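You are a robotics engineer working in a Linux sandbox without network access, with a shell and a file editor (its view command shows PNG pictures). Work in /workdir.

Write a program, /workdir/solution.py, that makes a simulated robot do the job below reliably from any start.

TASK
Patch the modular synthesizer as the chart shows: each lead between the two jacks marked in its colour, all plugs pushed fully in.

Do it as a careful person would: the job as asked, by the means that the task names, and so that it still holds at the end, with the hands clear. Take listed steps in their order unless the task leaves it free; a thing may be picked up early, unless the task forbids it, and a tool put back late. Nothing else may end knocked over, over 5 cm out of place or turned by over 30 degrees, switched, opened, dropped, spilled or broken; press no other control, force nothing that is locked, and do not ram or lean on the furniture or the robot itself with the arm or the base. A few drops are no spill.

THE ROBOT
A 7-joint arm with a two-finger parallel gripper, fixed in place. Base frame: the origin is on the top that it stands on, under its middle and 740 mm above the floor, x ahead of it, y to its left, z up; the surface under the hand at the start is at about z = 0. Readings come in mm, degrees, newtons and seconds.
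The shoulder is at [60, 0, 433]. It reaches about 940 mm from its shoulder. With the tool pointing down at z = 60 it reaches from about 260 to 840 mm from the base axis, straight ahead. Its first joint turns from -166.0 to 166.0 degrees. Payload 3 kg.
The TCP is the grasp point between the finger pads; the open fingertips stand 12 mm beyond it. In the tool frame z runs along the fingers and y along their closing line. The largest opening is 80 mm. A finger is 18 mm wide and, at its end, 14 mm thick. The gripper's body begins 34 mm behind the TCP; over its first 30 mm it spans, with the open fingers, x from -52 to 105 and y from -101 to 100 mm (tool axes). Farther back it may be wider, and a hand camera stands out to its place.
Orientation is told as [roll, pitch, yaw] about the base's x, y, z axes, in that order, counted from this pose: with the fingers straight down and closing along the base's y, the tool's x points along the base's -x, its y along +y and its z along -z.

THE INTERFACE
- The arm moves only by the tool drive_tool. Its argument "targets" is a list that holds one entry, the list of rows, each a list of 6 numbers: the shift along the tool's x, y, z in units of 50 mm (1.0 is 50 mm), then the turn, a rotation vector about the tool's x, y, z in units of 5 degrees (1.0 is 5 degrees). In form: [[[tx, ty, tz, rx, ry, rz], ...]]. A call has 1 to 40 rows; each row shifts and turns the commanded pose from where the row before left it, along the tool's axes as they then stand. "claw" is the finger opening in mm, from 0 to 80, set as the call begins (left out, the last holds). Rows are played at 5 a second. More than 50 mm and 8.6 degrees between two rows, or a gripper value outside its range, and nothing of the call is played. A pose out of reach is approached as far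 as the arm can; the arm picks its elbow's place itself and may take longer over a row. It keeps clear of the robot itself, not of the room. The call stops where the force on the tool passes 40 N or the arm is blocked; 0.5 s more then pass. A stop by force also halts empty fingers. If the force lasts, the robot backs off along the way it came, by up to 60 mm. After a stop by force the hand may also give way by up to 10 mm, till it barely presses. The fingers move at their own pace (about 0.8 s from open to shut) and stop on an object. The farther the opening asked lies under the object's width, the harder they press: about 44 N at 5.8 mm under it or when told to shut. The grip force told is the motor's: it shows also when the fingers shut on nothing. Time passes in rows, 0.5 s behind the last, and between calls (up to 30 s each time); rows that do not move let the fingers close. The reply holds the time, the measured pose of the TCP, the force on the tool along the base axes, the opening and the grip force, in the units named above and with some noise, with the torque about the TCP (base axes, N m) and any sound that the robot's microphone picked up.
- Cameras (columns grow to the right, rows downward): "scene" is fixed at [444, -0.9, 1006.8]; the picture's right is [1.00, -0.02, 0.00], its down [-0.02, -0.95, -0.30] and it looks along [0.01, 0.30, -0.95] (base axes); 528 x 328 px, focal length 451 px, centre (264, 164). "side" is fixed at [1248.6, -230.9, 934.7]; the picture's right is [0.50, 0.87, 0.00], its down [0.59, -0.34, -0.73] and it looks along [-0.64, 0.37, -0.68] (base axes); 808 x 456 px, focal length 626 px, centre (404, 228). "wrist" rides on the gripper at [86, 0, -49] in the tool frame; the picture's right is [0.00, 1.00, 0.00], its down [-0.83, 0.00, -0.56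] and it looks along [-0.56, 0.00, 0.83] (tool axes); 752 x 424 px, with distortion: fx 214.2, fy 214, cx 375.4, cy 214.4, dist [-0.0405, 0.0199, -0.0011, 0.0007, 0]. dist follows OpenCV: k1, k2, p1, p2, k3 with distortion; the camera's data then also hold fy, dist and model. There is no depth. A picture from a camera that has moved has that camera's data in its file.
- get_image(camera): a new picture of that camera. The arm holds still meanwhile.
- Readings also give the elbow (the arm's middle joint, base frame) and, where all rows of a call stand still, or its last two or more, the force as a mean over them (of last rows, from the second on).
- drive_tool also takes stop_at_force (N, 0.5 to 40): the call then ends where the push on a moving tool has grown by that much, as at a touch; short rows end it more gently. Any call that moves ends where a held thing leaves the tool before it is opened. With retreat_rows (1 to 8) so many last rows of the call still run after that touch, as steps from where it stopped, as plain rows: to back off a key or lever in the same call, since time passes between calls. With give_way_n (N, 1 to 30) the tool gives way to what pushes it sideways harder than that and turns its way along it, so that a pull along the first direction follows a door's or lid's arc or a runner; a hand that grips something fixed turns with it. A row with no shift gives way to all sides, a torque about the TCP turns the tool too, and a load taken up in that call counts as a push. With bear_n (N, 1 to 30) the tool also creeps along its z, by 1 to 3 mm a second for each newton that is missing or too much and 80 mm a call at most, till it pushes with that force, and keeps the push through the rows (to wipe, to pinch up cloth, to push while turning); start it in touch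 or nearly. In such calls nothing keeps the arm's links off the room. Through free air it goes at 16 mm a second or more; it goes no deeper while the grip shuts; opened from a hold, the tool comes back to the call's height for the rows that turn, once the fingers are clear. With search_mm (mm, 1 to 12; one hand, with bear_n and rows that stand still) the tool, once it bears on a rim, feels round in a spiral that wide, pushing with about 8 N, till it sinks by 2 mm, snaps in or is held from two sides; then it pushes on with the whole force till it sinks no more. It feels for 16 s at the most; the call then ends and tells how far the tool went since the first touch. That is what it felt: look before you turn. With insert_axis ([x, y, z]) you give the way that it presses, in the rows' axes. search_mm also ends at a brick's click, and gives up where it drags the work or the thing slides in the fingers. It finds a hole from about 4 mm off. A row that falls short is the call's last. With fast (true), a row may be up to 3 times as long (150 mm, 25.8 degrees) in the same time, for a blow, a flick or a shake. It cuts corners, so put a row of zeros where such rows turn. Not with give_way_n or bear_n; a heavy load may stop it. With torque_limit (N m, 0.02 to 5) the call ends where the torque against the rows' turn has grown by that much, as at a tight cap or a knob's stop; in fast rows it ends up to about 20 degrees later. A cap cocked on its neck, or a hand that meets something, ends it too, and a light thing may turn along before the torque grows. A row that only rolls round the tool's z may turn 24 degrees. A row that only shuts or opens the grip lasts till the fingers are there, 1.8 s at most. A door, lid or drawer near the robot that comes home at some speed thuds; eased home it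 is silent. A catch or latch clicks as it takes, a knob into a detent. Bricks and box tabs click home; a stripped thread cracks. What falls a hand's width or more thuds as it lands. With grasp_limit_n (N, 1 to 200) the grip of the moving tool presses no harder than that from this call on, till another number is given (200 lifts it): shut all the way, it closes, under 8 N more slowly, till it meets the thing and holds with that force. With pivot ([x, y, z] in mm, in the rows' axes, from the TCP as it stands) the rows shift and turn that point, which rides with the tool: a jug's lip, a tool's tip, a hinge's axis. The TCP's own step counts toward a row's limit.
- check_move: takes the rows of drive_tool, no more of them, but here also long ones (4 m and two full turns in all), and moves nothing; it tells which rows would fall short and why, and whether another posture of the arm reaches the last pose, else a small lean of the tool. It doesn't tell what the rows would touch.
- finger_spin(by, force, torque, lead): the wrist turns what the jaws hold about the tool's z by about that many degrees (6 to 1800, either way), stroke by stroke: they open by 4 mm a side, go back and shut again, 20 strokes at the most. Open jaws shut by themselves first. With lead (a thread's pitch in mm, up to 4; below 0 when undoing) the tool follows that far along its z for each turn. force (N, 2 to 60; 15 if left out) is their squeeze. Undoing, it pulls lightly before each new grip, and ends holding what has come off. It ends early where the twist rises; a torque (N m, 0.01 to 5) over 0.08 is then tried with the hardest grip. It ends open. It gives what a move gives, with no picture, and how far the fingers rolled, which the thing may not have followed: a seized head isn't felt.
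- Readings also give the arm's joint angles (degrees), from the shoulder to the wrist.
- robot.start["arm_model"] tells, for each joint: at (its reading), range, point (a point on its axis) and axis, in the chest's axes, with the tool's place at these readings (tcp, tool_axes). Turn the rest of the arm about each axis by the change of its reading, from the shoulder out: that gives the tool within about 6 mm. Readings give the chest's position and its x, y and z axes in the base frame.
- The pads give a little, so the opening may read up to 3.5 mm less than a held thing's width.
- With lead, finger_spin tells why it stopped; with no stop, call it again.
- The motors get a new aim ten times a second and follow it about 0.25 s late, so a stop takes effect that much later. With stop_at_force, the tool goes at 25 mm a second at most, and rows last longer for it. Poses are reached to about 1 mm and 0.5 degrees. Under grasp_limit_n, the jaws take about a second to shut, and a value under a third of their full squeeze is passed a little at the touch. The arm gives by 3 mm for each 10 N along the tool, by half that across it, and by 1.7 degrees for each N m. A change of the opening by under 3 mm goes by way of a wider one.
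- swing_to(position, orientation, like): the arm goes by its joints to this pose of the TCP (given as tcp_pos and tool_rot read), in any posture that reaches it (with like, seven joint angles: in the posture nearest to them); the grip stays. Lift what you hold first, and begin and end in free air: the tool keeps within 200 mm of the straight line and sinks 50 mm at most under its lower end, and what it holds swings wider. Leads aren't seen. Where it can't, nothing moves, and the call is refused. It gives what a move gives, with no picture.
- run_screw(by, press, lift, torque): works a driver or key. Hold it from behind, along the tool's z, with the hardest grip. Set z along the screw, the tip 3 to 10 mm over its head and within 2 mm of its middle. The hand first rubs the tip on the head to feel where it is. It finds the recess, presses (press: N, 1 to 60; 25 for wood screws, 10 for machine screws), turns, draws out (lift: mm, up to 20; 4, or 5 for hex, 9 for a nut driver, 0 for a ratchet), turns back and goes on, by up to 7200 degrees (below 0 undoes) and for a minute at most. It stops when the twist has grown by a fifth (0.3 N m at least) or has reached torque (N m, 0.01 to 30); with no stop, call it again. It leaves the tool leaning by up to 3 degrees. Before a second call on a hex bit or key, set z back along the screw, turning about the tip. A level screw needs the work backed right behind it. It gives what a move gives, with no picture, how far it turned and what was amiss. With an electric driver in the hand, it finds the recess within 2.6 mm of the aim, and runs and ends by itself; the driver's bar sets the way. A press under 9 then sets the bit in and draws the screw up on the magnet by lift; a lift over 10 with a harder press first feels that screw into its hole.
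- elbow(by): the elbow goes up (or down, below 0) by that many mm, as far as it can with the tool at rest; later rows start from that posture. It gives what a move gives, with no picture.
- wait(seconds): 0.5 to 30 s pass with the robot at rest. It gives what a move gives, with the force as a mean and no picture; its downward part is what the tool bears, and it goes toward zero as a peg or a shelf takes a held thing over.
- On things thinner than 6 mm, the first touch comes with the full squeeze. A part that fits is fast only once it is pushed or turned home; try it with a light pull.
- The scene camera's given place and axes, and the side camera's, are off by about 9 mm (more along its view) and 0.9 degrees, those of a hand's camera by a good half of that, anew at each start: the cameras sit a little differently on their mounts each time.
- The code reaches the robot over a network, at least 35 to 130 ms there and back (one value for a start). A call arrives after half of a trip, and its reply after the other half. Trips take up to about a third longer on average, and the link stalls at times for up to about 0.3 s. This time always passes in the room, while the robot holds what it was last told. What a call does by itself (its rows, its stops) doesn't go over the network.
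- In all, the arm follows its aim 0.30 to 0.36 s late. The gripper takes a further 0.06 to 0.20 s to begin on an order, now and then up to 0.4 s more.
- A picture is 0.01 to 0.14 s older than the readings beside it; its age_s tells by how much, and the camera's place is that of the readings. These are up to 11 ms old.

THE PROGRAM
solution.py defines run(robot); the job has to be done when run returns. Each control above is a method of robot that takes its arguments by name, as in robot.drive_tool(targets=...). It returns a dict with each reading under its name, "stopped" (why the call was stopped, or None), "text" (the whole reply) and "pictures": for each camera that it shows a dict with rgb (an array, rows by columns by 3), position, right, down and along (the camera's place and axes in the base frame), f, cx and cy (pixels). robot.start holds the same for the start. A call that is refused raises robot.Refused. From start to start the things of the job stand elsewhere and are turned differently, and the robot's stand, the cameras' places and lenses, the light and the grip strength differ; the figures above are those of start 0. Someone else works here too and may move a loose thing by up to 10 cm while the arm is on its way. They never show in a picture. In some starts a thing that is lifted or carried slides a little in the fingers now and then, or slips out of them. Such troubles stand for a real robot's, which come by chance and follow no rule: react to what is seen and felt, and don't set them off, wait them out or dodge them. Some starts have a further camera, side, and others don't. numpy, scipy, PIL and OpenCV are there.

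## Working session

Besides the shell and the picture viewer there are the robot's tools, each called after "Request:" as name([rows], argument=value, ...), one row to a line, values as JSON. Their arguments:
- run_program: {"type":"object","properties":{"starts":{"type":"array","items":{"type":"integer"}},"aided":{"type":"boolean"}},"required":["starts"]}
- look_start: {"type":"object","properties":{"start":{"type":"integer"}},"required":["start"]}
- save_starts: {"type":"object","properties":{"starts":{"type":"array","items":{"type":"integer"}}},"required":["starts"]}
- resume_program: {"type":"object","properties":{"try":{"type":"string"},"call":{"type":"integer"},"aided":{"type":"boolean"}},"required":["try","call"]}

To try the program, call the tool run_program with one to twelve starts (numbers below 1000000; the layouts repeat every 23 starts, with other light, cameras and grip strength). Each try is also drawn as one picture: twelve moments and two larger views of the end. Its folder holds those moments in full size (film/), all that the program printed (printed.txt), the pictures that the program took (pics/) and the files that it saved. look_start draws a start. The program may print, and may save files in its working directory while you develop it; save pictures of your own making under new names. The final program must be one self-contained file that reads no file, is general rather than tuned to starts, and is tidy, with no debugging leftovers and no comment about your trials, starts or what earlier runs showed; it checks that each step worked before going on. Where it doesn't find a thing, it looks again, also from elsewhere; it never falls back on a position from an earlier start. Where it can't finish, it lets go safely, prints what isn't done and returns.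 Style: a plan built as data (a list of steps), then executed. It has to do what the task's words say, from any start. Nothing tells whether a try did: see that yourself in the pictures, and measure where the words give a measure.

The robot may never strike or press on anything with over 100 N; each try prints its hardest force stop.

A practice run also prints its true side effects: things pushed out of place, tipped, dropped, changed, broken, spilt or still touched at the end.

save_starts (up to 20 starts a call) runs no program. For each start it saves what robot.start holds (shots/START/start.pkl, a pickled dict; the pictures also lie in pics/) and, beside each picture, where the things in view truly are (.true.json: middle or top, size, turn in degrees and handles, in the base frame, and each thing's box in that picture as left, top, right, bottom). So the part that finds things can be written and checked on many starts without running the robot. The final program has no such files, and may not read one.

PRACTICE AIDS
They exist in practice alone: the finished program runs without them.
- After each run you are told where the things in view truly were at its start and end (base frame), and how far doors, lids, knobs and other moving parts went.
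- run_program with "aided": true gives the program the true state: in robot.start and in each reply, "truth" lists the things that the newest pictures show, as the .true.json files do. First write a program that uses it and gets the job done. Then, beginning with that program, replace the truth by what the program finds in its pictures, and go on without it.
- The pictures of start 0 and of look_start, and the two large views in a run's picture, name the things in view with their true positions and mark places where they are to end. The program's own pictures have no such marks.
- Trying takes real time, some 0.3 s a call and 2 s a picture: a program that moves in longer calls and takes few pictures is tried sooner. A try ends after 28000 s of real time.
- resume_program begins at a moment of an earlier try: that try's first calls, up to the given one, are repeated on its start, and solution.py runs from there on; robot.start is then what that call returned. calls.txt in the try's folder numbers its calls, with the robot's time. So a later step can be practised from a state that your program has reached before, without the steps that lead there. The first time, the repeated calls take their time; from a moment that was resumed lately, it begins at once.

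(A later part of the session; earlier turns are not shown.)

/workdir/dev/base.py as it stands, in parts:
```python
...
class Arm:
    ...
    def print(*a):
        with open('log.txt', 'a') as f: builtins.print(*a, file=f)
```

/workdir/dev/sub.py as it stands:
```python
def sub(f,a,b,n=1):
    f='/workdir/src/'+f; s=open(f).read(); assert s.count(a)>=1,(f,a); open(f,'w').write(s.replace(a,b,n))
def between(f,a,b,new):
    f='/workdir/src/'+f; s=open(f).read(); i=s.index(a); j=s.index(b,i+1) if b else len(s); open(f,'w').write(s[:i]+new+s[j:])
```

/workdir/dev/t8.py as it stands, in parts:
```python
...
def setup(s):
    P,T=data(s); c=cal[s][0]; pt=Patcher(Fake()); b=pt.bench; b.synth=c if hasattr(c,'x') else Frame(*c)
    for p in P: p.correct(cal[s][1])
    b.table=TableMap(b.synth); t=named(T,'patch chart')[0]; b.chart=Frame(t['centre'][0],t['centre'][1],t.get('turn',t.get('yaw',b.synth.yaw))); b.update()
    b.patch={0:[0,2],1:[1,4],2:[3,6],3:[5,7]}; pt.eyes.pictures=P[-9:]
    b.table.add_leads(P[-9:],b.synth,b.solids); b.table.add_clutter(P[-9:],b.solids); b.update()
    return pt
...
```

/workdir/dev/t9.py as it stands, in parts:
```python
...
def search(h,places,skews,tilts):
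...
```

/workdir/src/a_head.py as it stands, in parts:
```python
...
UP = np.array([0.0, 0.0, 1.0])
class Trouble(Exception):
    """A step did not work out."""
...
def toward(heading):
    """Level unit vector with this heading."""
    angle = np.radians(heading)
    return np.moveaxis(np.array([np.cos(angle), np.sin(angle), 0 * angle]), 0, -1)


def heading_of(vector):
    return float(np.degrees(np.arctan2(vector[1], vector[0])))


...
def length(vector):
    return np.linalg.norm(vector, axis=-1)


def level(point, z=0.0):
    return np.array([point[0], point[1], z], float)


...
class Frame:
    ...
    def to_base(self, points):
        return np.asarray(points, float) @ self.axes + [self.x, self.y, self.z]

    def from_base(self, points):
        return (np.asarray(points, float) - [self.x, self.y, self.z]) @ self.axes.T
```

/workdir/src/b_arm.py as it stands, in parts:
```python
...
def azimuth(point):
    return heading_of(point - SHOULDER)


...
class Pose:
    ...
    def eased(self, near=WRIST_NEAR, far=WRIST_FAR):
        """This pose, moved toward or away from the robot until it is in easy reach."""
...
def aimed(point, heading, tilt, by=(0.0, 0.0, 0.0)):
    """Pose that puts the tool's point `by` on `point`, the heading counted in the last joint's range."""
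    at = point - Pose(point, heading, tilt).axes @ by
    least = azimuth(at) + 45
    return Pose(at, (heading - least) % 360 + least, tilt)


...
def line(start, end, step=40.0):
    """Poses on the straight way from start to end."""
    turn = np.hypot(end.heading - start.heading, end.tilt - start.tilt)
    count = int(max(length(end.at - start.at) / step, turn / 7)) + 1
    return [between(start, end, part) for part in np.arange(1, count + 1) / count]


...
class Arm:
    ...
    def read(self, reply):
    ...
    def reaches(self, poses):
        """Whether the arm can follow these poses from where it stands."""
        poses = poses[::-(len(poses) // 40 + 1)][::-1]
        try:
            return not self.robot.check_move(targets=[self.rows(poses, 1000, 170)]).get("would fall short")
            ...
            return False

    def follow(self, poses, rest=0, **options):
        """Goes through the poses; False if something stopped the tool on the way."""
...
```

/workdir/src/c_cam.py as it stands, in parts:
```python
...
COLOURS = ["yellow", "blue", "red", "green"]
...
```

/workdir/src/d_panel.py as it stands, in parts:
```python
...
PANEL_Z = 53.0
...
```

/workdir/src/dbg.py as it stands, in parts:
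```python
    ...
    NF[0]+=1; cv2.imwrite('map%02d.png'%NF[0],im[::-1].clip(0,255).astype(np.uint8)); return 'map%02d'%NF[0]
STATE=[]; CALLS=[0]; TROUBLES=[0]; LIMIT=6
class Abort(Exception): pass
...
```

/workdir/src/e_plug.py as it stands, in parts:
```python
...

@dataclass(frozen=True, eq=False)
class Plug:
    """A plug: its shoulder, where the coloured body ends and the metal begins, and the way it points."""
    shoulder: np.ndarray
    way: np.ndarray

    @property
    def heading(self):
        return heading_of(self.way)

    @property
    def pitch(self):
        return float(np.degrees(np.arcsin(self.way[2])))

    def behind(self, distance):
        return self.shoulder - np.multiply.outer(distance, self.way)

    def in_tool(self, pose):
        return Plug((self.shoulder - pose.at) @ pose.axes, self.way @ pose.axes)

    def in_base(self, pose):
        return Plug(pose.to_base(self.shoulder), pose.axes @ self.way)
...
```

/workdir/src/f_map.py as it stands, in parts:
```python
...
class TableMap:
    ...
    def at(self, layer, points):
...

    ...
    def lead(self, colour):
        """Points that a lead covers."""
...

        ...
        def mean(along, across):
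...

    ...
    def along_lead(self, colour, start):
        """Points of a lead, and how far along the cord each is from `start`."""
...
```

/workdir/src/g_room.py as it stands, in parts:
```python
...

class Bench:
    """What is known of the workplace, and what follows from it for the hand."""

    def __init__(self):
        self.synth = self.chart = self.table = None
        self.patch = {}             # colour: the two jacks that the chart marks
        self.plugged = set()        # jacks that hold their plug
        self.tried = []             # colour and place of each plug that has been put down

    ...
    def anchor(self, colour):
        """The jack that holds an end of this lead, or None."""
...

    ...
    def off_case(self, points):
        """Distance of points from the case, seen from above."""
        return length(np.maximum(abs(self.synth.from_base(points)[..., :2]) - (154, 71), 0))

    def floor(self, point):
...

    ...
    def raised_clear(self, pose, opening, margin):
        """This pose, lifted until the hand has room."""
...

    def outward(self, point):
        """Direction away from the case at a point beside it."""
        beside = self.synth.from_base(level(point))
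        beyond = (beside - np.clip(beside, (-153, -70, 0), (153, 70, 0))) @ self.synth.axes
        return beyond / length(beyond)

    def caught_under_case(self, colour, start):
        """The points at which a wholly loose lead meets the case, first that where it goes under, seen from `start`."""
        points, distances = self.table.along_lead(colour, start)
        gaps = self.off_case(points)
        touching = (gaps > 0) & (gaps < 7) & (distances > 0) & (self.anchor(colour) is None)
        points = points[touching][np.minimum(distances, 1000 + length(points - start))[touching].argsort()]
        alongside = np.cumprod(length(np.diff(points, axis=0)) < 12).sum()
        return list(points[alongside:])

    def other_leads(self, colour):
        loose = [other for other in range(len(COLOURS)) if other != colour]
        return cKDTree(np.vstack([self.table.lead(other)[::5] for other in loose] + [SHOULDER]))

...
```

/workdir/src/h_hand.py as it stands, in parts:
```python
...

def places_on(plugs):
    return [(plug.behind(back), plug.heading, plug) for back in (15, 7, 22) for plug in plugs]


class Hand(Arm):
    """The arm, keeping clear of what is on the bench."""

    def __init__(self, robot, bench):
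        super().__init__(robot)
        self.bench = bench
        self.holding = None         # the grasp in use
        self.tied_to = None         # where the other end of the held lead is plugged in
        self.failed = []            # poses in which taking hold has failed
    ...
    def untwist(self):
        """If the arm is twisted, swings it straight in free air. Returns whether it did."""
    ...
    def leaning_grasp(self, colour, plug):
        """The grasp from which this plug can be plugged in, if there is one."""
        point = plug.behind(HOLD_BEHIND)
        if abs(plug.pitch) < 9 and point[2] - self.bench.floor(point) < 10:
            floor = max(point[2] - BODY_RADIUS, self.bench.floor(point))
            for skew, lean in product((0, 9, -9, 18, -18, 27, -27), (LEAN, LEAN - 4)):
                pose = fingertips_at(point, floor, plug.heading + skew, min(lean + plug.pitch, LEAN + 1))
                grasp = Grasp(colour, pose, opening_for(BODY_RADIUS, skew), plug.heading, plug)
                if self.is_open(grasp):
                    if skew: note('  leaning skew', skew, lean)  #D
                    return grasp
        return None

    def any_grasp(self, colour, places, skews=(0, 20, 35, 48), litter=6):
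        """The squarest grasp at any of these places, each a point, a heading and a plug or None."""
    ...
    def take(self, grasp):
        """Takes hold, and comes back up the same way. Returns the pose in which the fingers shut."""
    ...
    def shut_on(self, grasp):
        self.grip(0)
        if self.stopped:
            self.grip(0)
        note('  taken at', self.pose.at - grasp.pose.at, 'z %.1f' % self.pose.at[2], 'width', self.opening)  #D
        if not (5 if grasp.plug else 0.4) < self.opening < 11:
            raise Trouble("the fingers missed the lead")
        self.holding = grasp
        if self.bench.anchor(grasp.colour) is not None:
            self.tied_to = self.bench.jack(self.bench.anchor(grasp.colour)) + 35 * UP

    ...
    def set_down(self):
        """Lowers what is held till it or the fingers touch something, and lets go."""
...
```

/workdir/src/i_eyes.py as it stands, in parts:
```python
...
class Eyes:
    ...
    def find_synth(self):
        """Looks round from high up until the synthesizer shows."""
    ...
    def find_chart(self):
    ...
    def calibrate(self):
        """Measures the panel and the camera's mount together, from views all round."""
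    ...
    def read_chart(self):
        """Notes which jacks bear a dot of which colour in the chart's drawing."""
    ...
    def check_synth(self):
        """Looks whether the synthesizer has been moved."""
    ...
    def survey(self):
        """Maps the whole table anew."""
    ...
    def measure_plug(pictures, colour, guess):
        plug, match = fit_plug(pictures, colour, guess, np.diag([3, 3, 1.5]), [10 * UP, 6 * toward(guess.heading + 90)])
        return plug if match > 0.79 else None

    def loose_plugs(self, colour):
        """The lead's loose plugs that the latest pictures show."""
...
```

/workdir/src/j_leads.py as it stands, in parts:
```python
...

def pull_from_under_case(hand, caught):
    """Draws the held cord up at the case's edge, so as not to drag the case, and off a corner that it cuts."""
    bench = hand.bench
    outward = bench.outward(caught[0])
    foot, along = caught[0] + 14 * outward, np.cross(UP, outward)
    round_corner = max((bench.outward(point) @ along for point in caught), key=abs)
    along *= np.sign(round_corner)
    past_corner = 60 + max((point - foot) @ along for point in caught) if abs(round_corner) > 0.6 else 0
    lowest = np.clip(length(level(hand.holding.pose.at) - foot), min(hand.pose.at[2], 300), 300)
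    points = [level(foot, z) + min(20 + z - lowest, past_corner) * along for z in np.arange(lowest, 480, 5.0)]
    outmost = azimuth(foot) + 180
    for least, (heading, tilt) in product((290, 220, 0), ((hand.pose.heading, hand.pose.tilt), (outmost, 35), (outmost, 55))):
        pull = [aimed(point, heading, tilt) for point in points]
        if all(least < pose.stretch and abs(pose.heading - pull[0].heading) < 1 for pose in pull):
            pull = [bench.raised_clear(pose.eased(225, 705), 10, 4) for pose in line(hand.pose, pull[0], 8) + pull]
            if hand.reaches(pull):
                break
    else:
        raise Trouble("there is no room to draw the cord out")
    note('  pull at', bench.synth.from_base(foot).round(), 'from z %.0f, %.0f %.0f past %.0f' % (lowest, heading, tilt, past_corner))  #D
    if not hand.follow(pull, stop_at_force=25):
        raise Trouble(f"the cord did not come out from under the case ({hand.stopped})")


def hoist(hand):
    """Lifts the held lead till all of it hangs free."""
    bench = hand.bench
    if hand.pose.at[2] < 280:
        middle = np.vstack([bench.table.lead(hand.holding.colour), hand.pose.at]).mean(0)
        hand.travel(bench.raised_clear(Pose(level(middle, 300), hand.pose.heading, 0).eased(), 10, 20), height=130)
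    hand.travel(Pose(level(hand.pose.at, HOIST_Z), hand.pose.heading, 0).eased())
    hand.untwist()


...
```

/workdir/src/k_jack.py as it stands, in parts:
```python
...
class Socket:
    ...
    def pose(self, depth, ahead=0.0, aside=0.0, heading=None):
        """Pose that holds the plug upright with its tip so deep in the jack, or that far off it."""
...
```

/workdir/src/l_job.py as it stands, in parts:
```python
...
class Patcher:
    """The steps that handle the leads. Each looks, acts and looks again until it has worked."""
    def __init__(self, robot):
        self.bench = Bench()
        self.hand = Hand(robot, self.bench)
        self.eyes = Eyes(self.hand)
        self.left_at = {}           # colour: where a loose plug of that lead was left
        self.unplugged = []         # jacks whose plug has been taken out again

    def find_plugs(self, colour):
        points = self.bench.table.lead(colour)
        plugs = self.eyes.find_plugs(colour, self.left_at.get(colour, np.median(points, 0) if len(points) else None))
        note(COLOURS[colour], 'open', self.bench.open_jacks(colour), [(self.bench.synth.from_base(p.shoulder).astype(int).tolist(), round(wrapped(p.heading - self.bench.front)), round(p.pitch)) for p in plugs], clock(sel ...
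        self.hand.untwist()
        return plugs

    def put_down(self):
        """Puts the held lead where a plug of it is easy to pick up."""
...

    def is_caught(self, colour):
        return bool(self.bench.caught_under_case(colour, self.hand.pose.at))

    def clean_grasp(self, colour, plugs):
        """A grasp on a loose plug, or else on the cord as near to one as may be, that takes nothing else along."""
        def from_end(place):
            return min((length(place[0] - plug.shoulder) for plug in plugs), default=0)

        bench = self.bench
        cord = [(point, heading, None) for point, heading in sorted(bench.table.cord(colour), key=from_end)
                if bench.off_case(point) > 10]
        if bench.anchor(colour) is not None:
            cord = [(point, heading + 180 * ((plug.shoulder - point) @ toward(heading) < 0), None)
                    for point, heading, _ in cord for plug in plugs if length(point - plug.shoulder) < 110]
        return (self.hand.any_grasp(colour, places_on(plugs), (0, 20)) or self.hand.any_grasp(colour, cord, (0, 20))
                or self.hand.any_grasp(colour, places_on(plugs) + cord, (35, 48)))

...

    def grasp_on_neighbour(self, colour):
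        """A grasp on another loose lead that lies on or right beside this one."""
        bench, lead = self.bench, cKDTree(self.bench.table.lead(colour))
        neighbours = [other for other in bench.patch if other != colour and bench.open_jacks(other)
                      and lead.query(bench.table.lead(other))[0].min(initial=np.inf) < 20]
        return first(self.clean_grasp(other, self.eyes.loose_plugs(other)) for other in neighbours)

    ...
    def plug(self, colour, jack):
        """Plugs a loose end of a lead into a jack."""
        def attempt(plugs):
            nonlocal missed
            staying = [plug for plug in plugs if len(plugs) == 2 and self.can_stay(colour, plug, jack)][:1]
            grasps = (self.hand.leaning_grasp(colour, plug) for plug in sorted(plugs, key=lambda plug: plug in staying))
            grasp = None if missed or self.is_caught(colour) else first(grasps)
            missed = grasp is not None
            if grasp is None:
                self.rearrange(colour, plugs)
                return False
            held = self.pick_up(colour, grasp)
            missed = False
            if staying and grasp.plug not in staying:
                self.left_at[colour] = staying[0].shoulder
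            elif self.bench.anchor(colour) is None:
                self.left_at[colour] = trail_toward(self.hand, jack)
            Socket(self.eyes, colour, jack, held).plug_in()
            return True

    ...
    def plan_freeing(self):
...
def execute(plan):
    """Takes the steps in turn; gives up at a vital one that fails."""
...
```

View /workdir/v/a.png

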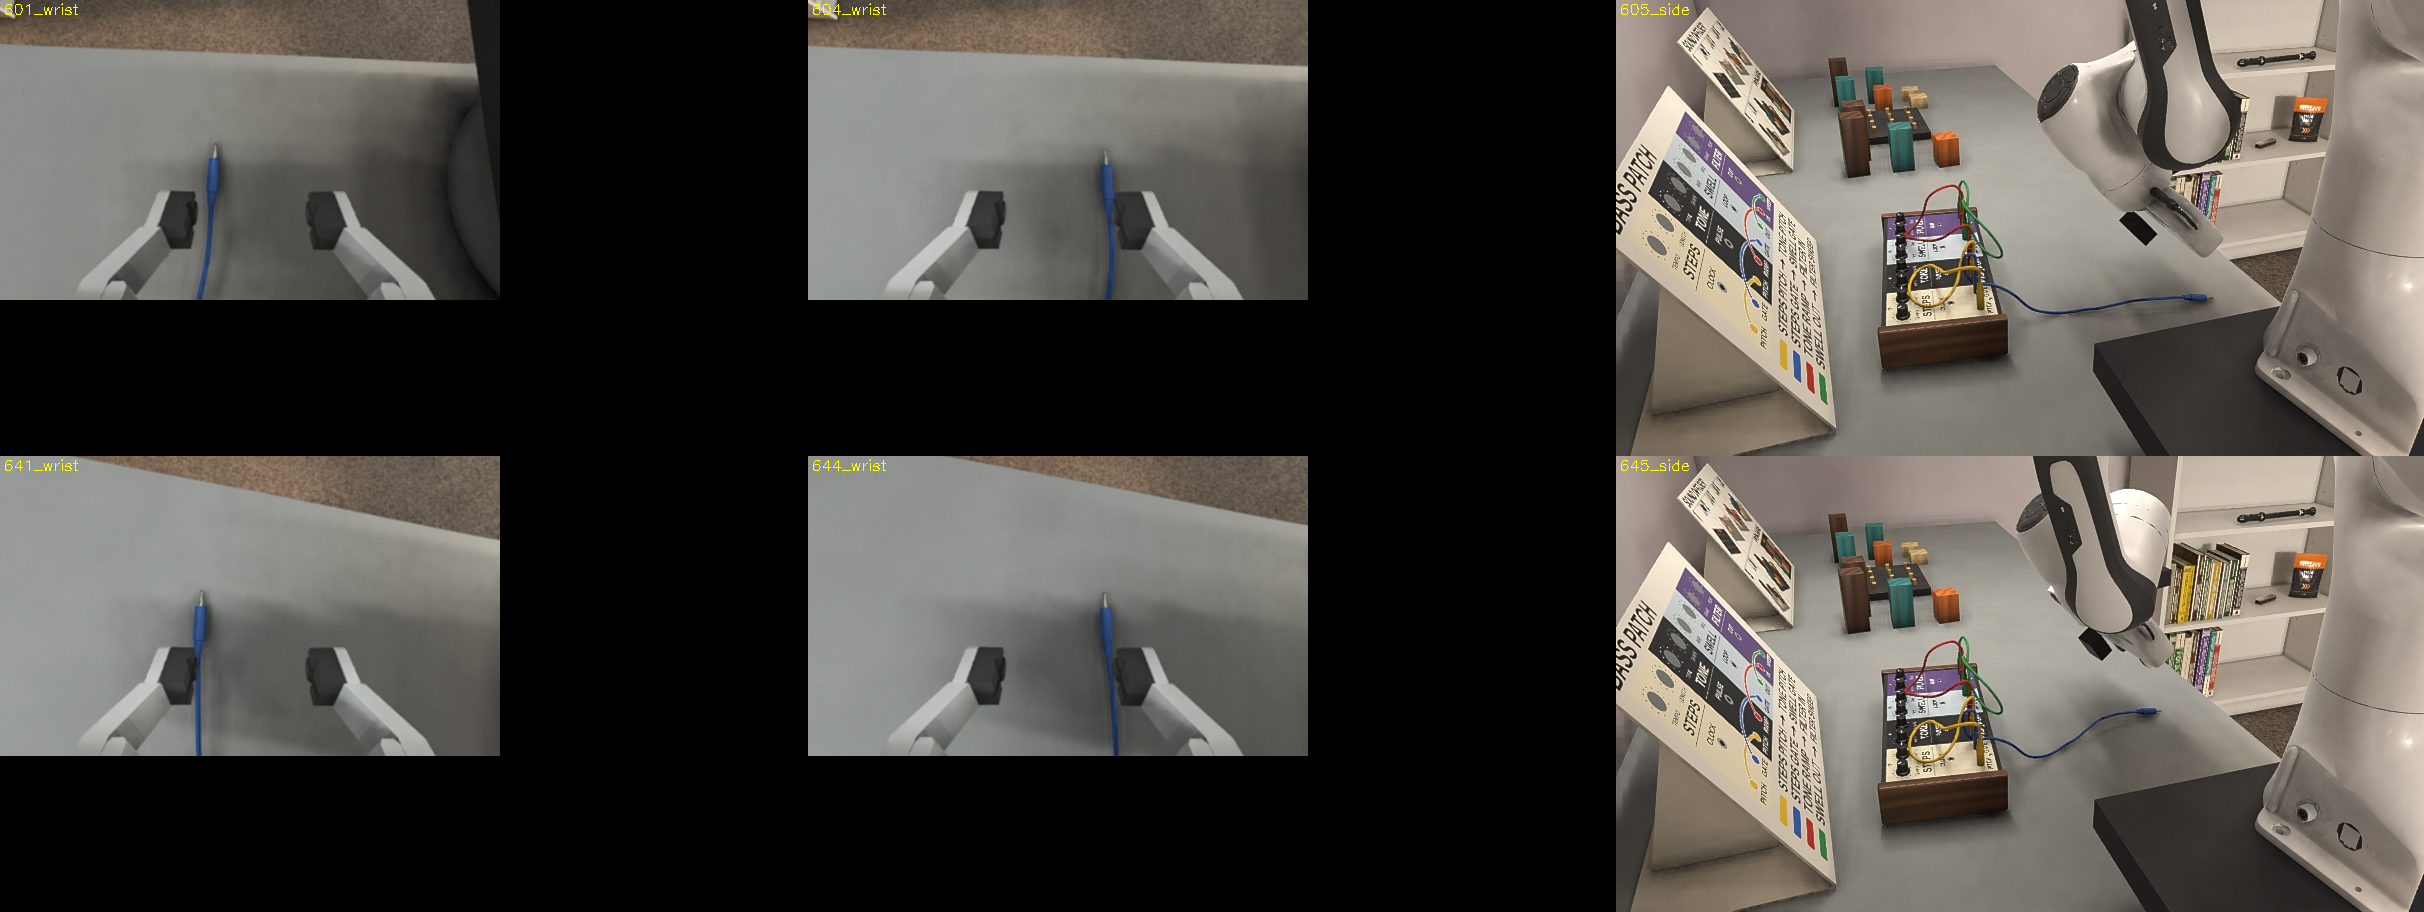

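```bash
cd /workdir && python3 - <<'E'
import glob,re
for f in sorted(glob.glob('runs/01[4-9]*/log.txt')+glob.glob('runs/02*/log.txt')):
    L=open(f).read().split('\n')
    for i,l in enumerate(L):
        m=re.search(r'\[close\].*est ([\d.]+) true (\d+)',l)
        if m and abs(int(m[2])-90)>3:
            seg=[]
            for x in L[i+1:i+40]:
                if ' open [' in x: break
                seg.append(x)
            h=[x for x in seg if '[held]' in x]
            if h: print(f[5:-8],m[1],m[2],'|',[x for x in seg if 'taken' in x][0][10:],'|',h[0][19:],'|',[x for x in seg if 'in hand' in x][0][16:],'pecks',sum('peck' in x for x in seg))
import numpy as np
E=[]
for f in sorted(glob.glob('runs/02[012]*/log.txt')):
    for m in re.finditer(r'\[held\].*est ([-\d.]+) true (\d+)',open(f).read()): E.append((float(m[1]),int(m[2])))
E=np.array(E); print(np.bincount(E[:,1].astype(int)))
E=[]
for f in sorted(glob.glob('runs/02[012]*/log.txt')):
    for m in re.finditer(r'\[close\].*est ([-\d.]+) true (\d+)',open(f).read()): E.append((float(m[1]),int(m[2])))
E=np.array(E); d=E[E[:,1]==90,0]-90; print(len(d),d.mean(),d.std(),d.min(),d.max(), np.unique(E[:,1],return_counts=True))
E
```

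```text
016_start0 82.5 83 |  [ 0.1  0.7 -0.1] z 17.9 width 8.0 |  [-0.6  0.3 -0.4] tilt est 31.1 true 32 |  0.77 tip moved [0.3 1.1] pecks 2
016_start0 81.8 82 |  [-0.1  0.4 -0. ] z 18.2 width 8.5 |  [-0.2 -0.5 -0.1] tilt est 31.2 true 32 |  0.81 tip moved [0.2 1.4] pecks 1
016_start0 83.0 83 |  [-0.4 -0.5 -0.2] z 17.4 width 8.0 |  [-0.7  0.1  0.4] tilt est 30.5 true 30 |  0.86 tip moved [-1.  0.] pecks 0
016_start0 99.5 96 |  [ 0.6  0.  -0.3] z 15.0 width 8.2 |  [-0.8 -0.4  0.6] tilt est 39.1 true 36 |  0.84 tip moved [0.3 0.3] pecks 0
017_start13 94.9 96 |  [-0.4 -0.1 -0.5] z 15.2 width 8.2 |  [ 0.3 -0.5 -0.4] tilt est 34.8 true 36 |  0.88 tip moved [ 0.1 -0.5] 8.6 pecks 2
017_start13 75.4 76 |  [-1.1 -0.3 -0.1] z 20.6 width 8.3 |  [-0.7 -1.2 -0.3] tilt est 31.4 true 37 |  0.94 tip moved [ 1.3 -0.5] 8.3 pecks 2
017_start13 96.3 96 |  [ 0.3  0.  -0.6] z 15.1 width 8.8 |  [ 0.5 -0.4  0. ] tilt est 36.2 true 37 |  0.90 tip moved [-0.3 -0.7] 8.8 pecks 1
017_start5 96.8 95 |  [-1.1  0.6 -1. ] z 14.9 width 8.6 |  [ 0.6 -0.6 -0. ] tilt est 36.8 true 36 |  0.92 tip moved [-0.4 -0.6] 8.2 pecks 1
020_start1 74.8 76 |  [ 0.9  0.4 -1.1] z 20.0 width 8.2 |  [-0.1 -2.3 -0.8] tilt est 0.9 true 8 |  0.92 tip moved [-0.2 -0.2] 8.2 pecks 2
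020_start1 77.6 76 |  [-0.1 -0.2 -0.8] z 19.5 width 8.7 |  [-0.5 -0.7 -0.4] tilt est 0.6 true 1 |  0.93 tip moved [-0.8  0.5] 8.7 pecks 2
020_start18 78.6 76 |  [ 0.1  0.3 -1.5] z 18.7 width 7.8 |  [-4.5  0.4 -0.7] tilt est 1.3 true 12 |  0.90 tip moved [-0.9  0.6] 8.3 pecks 8
020_start20 85.4 83 |  [ 0.1 -0.6 -2.1] z 15.4 width 8.4 |  [-0.5 -1.  -0.6] tilt est 0.5 true 5 |  0.91 tip moved [-0.6 -0. ] 8.4 pecks 1
020_start3 85.8 86 |  [ 0.6  0.6 -2.3] z 15.5 width 8.2 |  [-0.6 -0.6 -0.6] tilt est 0.2 true 0 |  0.92 tip moved [ 0.1 -0.1] 8.2 pecks 3
020_start3 72.5 73 |  [-0.4  0.3 -1.7] z 20.1 width 8.4 |  [-1.  -0.3 -0.5] tilt est 1.3 true 6 |  0.94 tip moved [ 0.4 -1.3] 8.4 pecks 1
020_start7 94.9 94 |  [ 0.3 -0.8 -1.3] z 15.0 width 8.2 |  [-0.7 -1.1 -0.4] tilt est 0.5 true 1 |  0.93 tip moved [ 1.  -0.1] 8.2 pecks 1
020_start7 75.4 76 |  [-0.3 -0.5 -1.6] z 19.0 width 8.5 |  [-0.9  0.   0.1] tilt est 0.3 true 5 |  0.95 tip moved [0.2 0.2] 8.5 pecks 2
021_start16 83.5 79 |  [-0.3  0.1 -0.9] z 18.5 width 8.6 |  [ 0.   0.9 -0.2] tilt est 0.8 true 2 |  0.94 tip moved [1.4 1. ] 8.6 pecks 1
021_start18 87.0 86 |  [ 0.  -0.4 -1.4] z 15.3 width 8.3 |  [-0.2 -0.2 -0.5] tilt est 1.1 true 2 |  0.92 tip moved [ 0.1 -0.8] 8.2 pecks 1
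021_start20 81.4 80 |  [ 0.4  1.  -0.6] z 18.4 width 8.5 |  [-0.4 -1.5  0.1] tilt est 1.1 true 3 |  0.94 tip moved [-1.6  0.2] 8.4 pecks 1
021_start7 93.7 94 |  [-0.1  1.1 -1.3] z 15.0 width 8.4 |  [-1.3 -1.2 -0.4] tilt est 0.4 true 1 |  0.92 tip moved [ 0.7 -0.1] 8.4 pecks 1
021_start8 81.7 81 |  [ 0.3  0.7 -3.1] z 15.0 width 8.5 |  [ 0.6  0.8 -0.3] tilt est 0.9 true 2 |  0.92 tip moved [1.9 0.1] 8.5 pecks 1
022_start31 88.4 86 |  [-0.2 -0.7 -1.1] z 15.0 width 8.6 |  [ 0.2  0.1 -0.7] tilt est 0.3 true 1 |  0.92 tip moved [-0.3  0.2] 8.5 pecks 2
022_start31 87.5 85 |  [-0.4  0.4 -1.4] z 15.1 width 7.9 |  [-0.6 -1.3 -0.3] tilt est 0.4 true 3 |  0.91 tip moved [-1.5  0.5] 7.9 pecks 1
022_start35 83.1 83 |  [ 0.3  1.  -1.4] z 17.1 width 8.7 |  [ 0.2 -0.7 -0.6] tilt est 1.4 true 1 |  0.83 tip moved [-0.1  0.6] 8.7 pecks 8
022_start35 90.5 83 |  [-0.2 -0.  -1.7] z 15.1 width 8.6 |  [ 1.7 -0.8 -0.2] tilt est 0.6 true 1 |  0.93 tip moved [-2.2 -1.2] 8.6 pecks 1
[25 85 48 27 14 11  1  1  4  1  1  0  1  0  0  0  0  0  0  0  0  0  0  0
  0  0  0  0  0  0  0  0  0  0  0  0  0  0  0  0  0  0  0  0  0  0  0  0
  0  0  0  0  0  0  0  0  0  0  0  0  0  0  0  0  0  0  0  0  0  0  0  0
  0  0  1  0  0  0  0  0  0  0  0  0  0  0  0  0  0  0  0  0  0  0  0  0
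  0  0  0  0  0  0  0  0  0  0  0  0  0  0  0  0  0  0  0  0  0  0  0  0
  0  0  0  1]
188 1.8675531914893617 1.6971692239815803 -2.700000000000003 6.200000000000003 (array([73., 76., 79., 80., 81., 83., 85., 86., 87., 88., 89., 90., 91.,
       92., 93., 94., 99.]), array([  1,  11,   1,   2,   1,   3,   1,   3,   2,   3,   2, 188,   2,
         2,   1,   2,   1]))
```

```bash
cd /workdir && sed -n 8,24p src/e_plug.py; cat > /tmp/e.py <<'E'
exec(open('/workdir/dev/sub.py').read())
between('g_room.py','''    def caught_under_case(self''','''    def other_leads''','''    def catch(self, colour, start):
        """Where a wholly loose lead, followed from `start` on, runs under the case; None if it nowhere does."""
        points, distances = self.table.along_lead(colour, start)
        distances = np.minimum(distances, 1000 + length(points - start))
        points, gaps = points[distances.argsort()], self.off_case(points[distances.argsort()])
        touching = 1 + np.flatnonzero(((gaps > 0) & (gaps < 7))[1:])
        if self.anchor(colour) is not None or not len(touching):
            return None
        index = touching[np.cumprod(length(np.diff(points[touching], axis=0)) < 12).sum()]
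        before = points[abs(length(points[:index] - points[index]) - 40).argmin()]
        ahead = points[index] + 65 * toward(heading_of(points[index] - before))
        return Catch(self.synth.from_base(points[index]), self.off_case(ahead) > 0)

''')
between('g_room.py','''    def outward(self, point):''','''    def catch(self''','')
sub('g_room.py','''class Bench:''','''@dataclass(frozen=True, eq=False)
class Catch:
    """The spot, in the synthesizer's frame, at which a cord runs under the case; it may only cut a corner."""
    spot: np.ndarray
    cuts_corner: bool

    @property
    def outward(self):
        beyond = level(self.spot - np.clip(self.spot, -CASE_CORNER + 1, CASE_CORNER - 1))
        return beyond / length(beyond)

    @property
    def to_corner(self):
        return level(np.sign(self.spot) * CASE_CORNER - self.spot)

    @property
    def at_corner(self):
        return length(self.to_corner) < 18


class Bench:''')
sub('g_room.py',"return length(np.maximum(abs(self.synth.from_base(points)[..., :2]) - (154, 71), 0))","return length(np.maximum(abs(self.synth.from_base(points)) - CASE_CORNER, 0)[..., :2])")
sub('f_map.py','KNOBS = ','CASE_CORNER = np.array([154.0, 71.0, PANEL_Z])\nKNOBS = ')
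between('j_leads.py','''def pull_from_under_case''','''def hoist''','''def way_out(hand, catch):
    """Poses that draw the held cord up at the case's edge, so as not to drag the case, and off a corner."""
    bench = hand.bench
    foot = bench.synth.to_base(catch.spot + 14 * catch.outward)
    along_edge = np.sign(catch.spot) * np.eye(3)[abs(catch.outward[:2]).argmin()] @ bench.synth.axes
    past_corner = 60 + min(length(catch.to_corner), 30) if catch.cuts_corner or catch.at_corner else 0
    lowest = np.clip(length(level(hand.holding.pose.at) - foot), min(hand.pose.at[2], 300), 300)
    points = [level(foot, z) + min(20 + z - lowest, past_corner) * along_edge for z in np.arange(lowest, 480, 5.0)]
    inward = azimuth(foot) + 180
    for least, (heading, tilt) in product((290, 220, 0), ((hand.pose.heading, hand.pose.tilt), (inward, 35), (inward, 55))):
        poses = [aimed(point, heading, tilt) for point in points]
        if all(least < pose.stretch and abs(pose.heading - poses[0].heading) < 1 for pose in poses):
            poses = [bench.raised_clear(pose.eased(225, 705), 10, 4) for pose in line(hand.pose, poses[0], 8) + poses]
            if hand.reaches(poses):
                note('  pull at', catch.spot.round(), 'from z %.0f, %.0f %.0f past %.0f' % (lowest, heading, tilt, past_corner))  #D
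                return poses
    raise Trouble("there is no room to draw the cord out")


def draw_out(hand, catch, slack):
    """Draws the held cord from under the case stroke by stroke, easing off by `slack` whenever it is taut.

    If it stays taut then, the case hangs on it: it is let down and put back, and False is returned.
    """
    def is_taut_at(index):
        nonlocal now
        way = np.sign(index - now)
        if way and not hand.follow([poses[step] for step in range(now + way, index + way, way)], rest=3, stop_at_force=25):
            raise Trouble(f"the cord did not come out from under the case ({hand.stopped})")
        now = index
        FORCES.append('%.0f:%.0f' % (hand.pose.at[2], length(hand.force)))  #D
        return length(hand.force) > 2.5

    poses, now = [hand.pose] + way_out(hand, catch), 0
    for top in np.linspace(0, len(poses) - 1, len(poses) // 7 + 1).astype(int)[1:]:
        if is_taut_at(top) and is_taut_at(max(top - slack // 5, 0)):
            is_taut_at(0)
            hand.set_down()
            return False
    return True


''')
between('l_job.py','''    def is_caught(self''','''    def clean_grasp''','''    def is_caught(self, colour):
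        return self.bench.catch(colour, self.hand.pose.at) is not None

    def risk_of_jam(self, catch):
        """Counts for a cord that runs in by a corner's cheek, and for each time that it has jammed at this spot."""
        if catch is None:
            return 0
        return (catch.at_corner and not catch.cuts_corner) + sum(2 * (length(catch.spot - spot) < 20) for spot in self.jams)

''')
between('l_job.py','''        return (self.hand.any_grasp(colour, places_on(plugs), (0, 20))''','''    def grasp_on_neighbour''','''        ends = sorted(lying_apart(plugs), key=lambda plug: self.risk_of_jam(bench.catch(colour, plug.behind(15))))
        ends = places_on(ends, PULL_PLACES if self.is_caught(colour) else (15, 7, 22))
        return (self.hand.any_grasp(colour, ends, (0, 20)) or self.hand.any_grasp(colour, cord, (0, 20))
                or self.hand.any_grasp(colour, ends + cord, (35, 48)))

    def lay_anew(self, grasp):
        """Takes a lead, draws it from under the case if need be, and puts it down in the open."""
        catch = self.bench.catch(grasp.colour, grasp.pose.at)
        self.hand.take(grasp)
        if catch and not draw_out(self.hand, catch, 60 if self.jams else 40):
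            self.jams.append(catch.spot)
            raise Trouble("the cord jams under the case")
        self.put_down()
        if catch:
            self.eyes.check_synth()

''')
sub('l_job.py','''        self.unplugged = []''','''        self.jams = []              # spots at which a cord has jammed under the case
        self.unplugged = []''')
sub('l_job.py','''        self.hand.untwist()
        return plugs''','''        self.hand.untwist()
        return plugs''')
sub('l_job.py','''        points = self.bench.table.lead(colour)
        plugs = self.eyes''','''        if FORCES: note('  forces', *FORCES); FORCES.clear()  #D
        points = self.bench.table.lead(colour)
        plugs = self.eyes''')
sub('l_job.py','for plug in sorted(plugs, key=lambda plug: plug in staying))','\n                      for plug in sorted(lying_apart(plugs), key=lambda plug: plug in staying))')
sub('l_job.py','plug) \n','plug)\n')
between('h_hand.py','def places_on','class Hand','''def places_on(plugs, backs=(15, 7, 22)):
    return [(plug.behind(back), plug.heading, plug) for plug in plugs for back in backs]


def lying_apart(plugs):
    """The plugs that have no other plug's metal tip beside them."""
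    return [plug for plug in plugs
            if all(length(other.behind(-10) - plug.behind(17)) > 23 for other in plugs if other is not plug)]


''')
sub('h_hand.py','(5 if grasp.plug else 0.4) < self.opening < 11','0.4 < self.opening < 11')
sub('h_hand.py','\n\n\n@dataclass(frozen=True, eq=False)\nclass Grasp','\nPULL_PLACES = (35, 22, 15, 7)   # and for a hard pull: best by its sleeve, so that its body stops it from slipping\n\n\n@dataclass(frozen=True, eq=False)\nclass Grasp')
sub('h_hand.py','if abs(plug.pitch) < 9 and point[2] - self.bench.floor(point) < 10:','if abs(plug.pitch) < 10 and point[2] - self.bench.floor(point) < 11:')
sub('i_eyes.py','return plug if match > 0.79 else None','return plug.settled() if match > 0.79 else None')
sub('e_plug.py','''    def in_tool(self''','''    def settled(self):
        """A lying plug as the fingers will find it: flat if it seems nearly so, else pressed half way down."""
        pitch = np.radians(0 if -3.5 < self.pitch < 7 else 0.55 * self.pitch)
        way = np.cos(pitch) * toward(self.heading) + np.sin(pitch) * UP
        return Plug(self.behind(8) + 8 * way, way)

    def in_tool(self''')
sub('dbg.py','STATE=[];','FORCES=[]; STATE=[];')
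E
python3 /tmp/e.py; dev/build.sh
cat > dev/exp2.py <<'E'

def _run(robot):
    pt=Patcher(robot); STATE.append(pt); eyes,bench,hand=pt.eyes,pt.bench,pt.hand
    eyes.find_synth(); eyes.find_chart(); eyes.calibrate(); eyes.read_chart(); eyes.survey(); s0=bench.synth
    execute(pt.plan_freeing()); s=bench.synth
    note('TOTAL',np.array([s.x-s0.x,s.y-s0.y,s.yaw-s0.yaw]))
E
cat > dev/t17.py <<'E'
exec(open('/workdir/dev/t8.py').read().split("if __name__")[0])
note=lambda *a:None
for s in range(23):
    pt=setup(s); b=pt.bench; print(s,end=' ')
    for c in range(4):
        if pt.is_caught(c):
            g=pt.clean_grasp(c,pt.eyes.loose_plugs(c))
            if not g: print(COLOURS[c][0],'no grasp',end=' | '); continue
            k=b.catch(c,g.pose.at); print(COLOURS[c][0],'back %.0f'%(length(level(g.pose.at-g.plug.shoulder)) if g.plug else -1),'tilt',g.pose.tilt,k.spot[:2].round(),'cut'*bool(k.cuts_corner),'at'*bool(k.at_corner),np.sign(k.spot)[:2]*np.eye(2)[abs(k.outward[:2]).argmin()],end=' | ')
    print()
E
python3 dev/t17.py | sed -E 's/ +/ /g; s/\.//g'
```

```text
@dataclass(frozen=True, eq=False)
class Plug:
    """A plug: its shoulder, where the coloured body ends and the metal begins, and the way it points."""
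    shoulder: np.ndarray
    way: np.ndarray

    @property
    def heading(self):
        return heading_of(self.way)

    @property
    def pitch(self):
        return float(np.degrees(np.arcsin(self.way[2])))

    def behind(self, distance):
        return self.shoulder - np.multiply.outer(distance, self.way)

1937 solution.py
0 g back 35 tilt 0 [160 -65] at [ 0 -1] | 
1 g back 35 tilt 0 [ 47 -74] [ 1 -0] | 
2 y back 35 tilt 0 [-29 -72] [-1 -0] | 
3 g no grasp | 
4 y back 35 tilt 0 [-159 -5] cut [-0 -1] | 
5 y back 35 tilt 0 [-98 -74] [-1 -0] | g back 35 tilt 0 [150 -78] cut at [ 1 -0] | 
6 b back 35 tilt 0 [112 -72] [ 1 -0] | 
7 g back 35 tilt 0 [ 61 -73] [ 1 -0] | 
8 y back 35 tilt 0 [-101 -71] [-1 -0] | b back 35 tilt 0 [157 31] [0 1] | g back 22 tilt 46 [161 65] at [0 1] | 
9 b back 35 tilt 0 [157 23] [0 1] | g back 35 tilt 0 [160 -67] cut at [ 0 -1] | 
10 r back 35 tilt 35 [-161 -59] cut at [-0 -1] | 
11 g back 35 tilt 0 [102 -72] [ 1 -0] | 
12 y back 35 tilt 0 [-160 -60] cut at [-0 -1] | g back 35 tilt 0 [143 -77] cut at [ 1 -0] | 
13 y back 35 tilt 18 [-90 -72] [-1 -0] | 
14 
15 y back 35 tilt 0 [-133 -74] [-1 -0] | 
16 y back 15 tilt 46 [-153 -77] cut at [-1 -0] | 
17 y back -1 tilt 46 [-20 -78] [-1 -0] | g back 35 tilt 0 [ 65 -72] [ 1 -0] | 
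18 y no grasp | 
19 y back 35 tilt 0 [-109 -73] [-1 -0] | r back -1 tilt 18 [-159 -28] cut [-0 -1] | g back 35 tilt 0 [153 -76] cut at [ 1 -0] | 
20 y back 35 tilt 18 [-161 -53] cut [-0 -1] | g back 15 tilt 0 [155 -76] cut at [ 1 -0] | 
21 y back 15 tilt 0 [-61 -73] [-1 -0] | g back 7 tilt 46 [158 76] cut at [1 0] | 
22 y back 35 tilt 0 [-159 -67] cut at [-0 -1] | 
```

```bash
cd /workdir && ls && ls runs | tail -20 && wc -l src/*.py && cat dev/exp2.py && cat dev/build.sh
```

```text
__pycache__
data
dev
old
pics
runs
shots
solution.py
src
start0
v
021_start20
021_start21
021_start7
021_start8
022_start25
022_start27
022_start29
022_start31
022_start32
022_start34
022_start35
022_start37
022_start38
022_start41
022_start42
022_start45
023_start16
023_start19
023_start6
023_start8
   70 src/a_head.py
  195 src/b_arm.py
  114 src/c_cam.py
  133 src/d_panel.py
   43 src/dbg.py
   92 src/e_plug.py
  140 src/f_map.py
  158 src/g_room.py
  192 src/h_hand.py
  193 src/i_eyes.py
  145 src/j_leads.py
  198 src/k_jack.py
  264 src/l_job.py
 1937 total

def _run(robot):
    pt=Patcher(robot); STATE.append(pt); eyes,bench,hand=pt.eyes,pt.bench,pt.hand
    eyes.find_synth(); eyes.find_chart(); eyes.calibrate(); eyes.read_chart(); eyes.survey(); s0=bench.synth
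    execute(pt.plan_freeing()); s=bench.synth
    note('TOTAL',np.array([s.x-s0.x,s.y-s0.y,s.yaw-s0.yaw]))
#!/bin/bash
cd /workdir
if [ "$1" = final ]; then cat src/[a-z]_*.py | grep -v '#D$' > solution.py; else cat src/[a-z]_*.py src/dbg.py > solution.py; fi
python3 -m py_compile solution.py && wc -l solution.py
```

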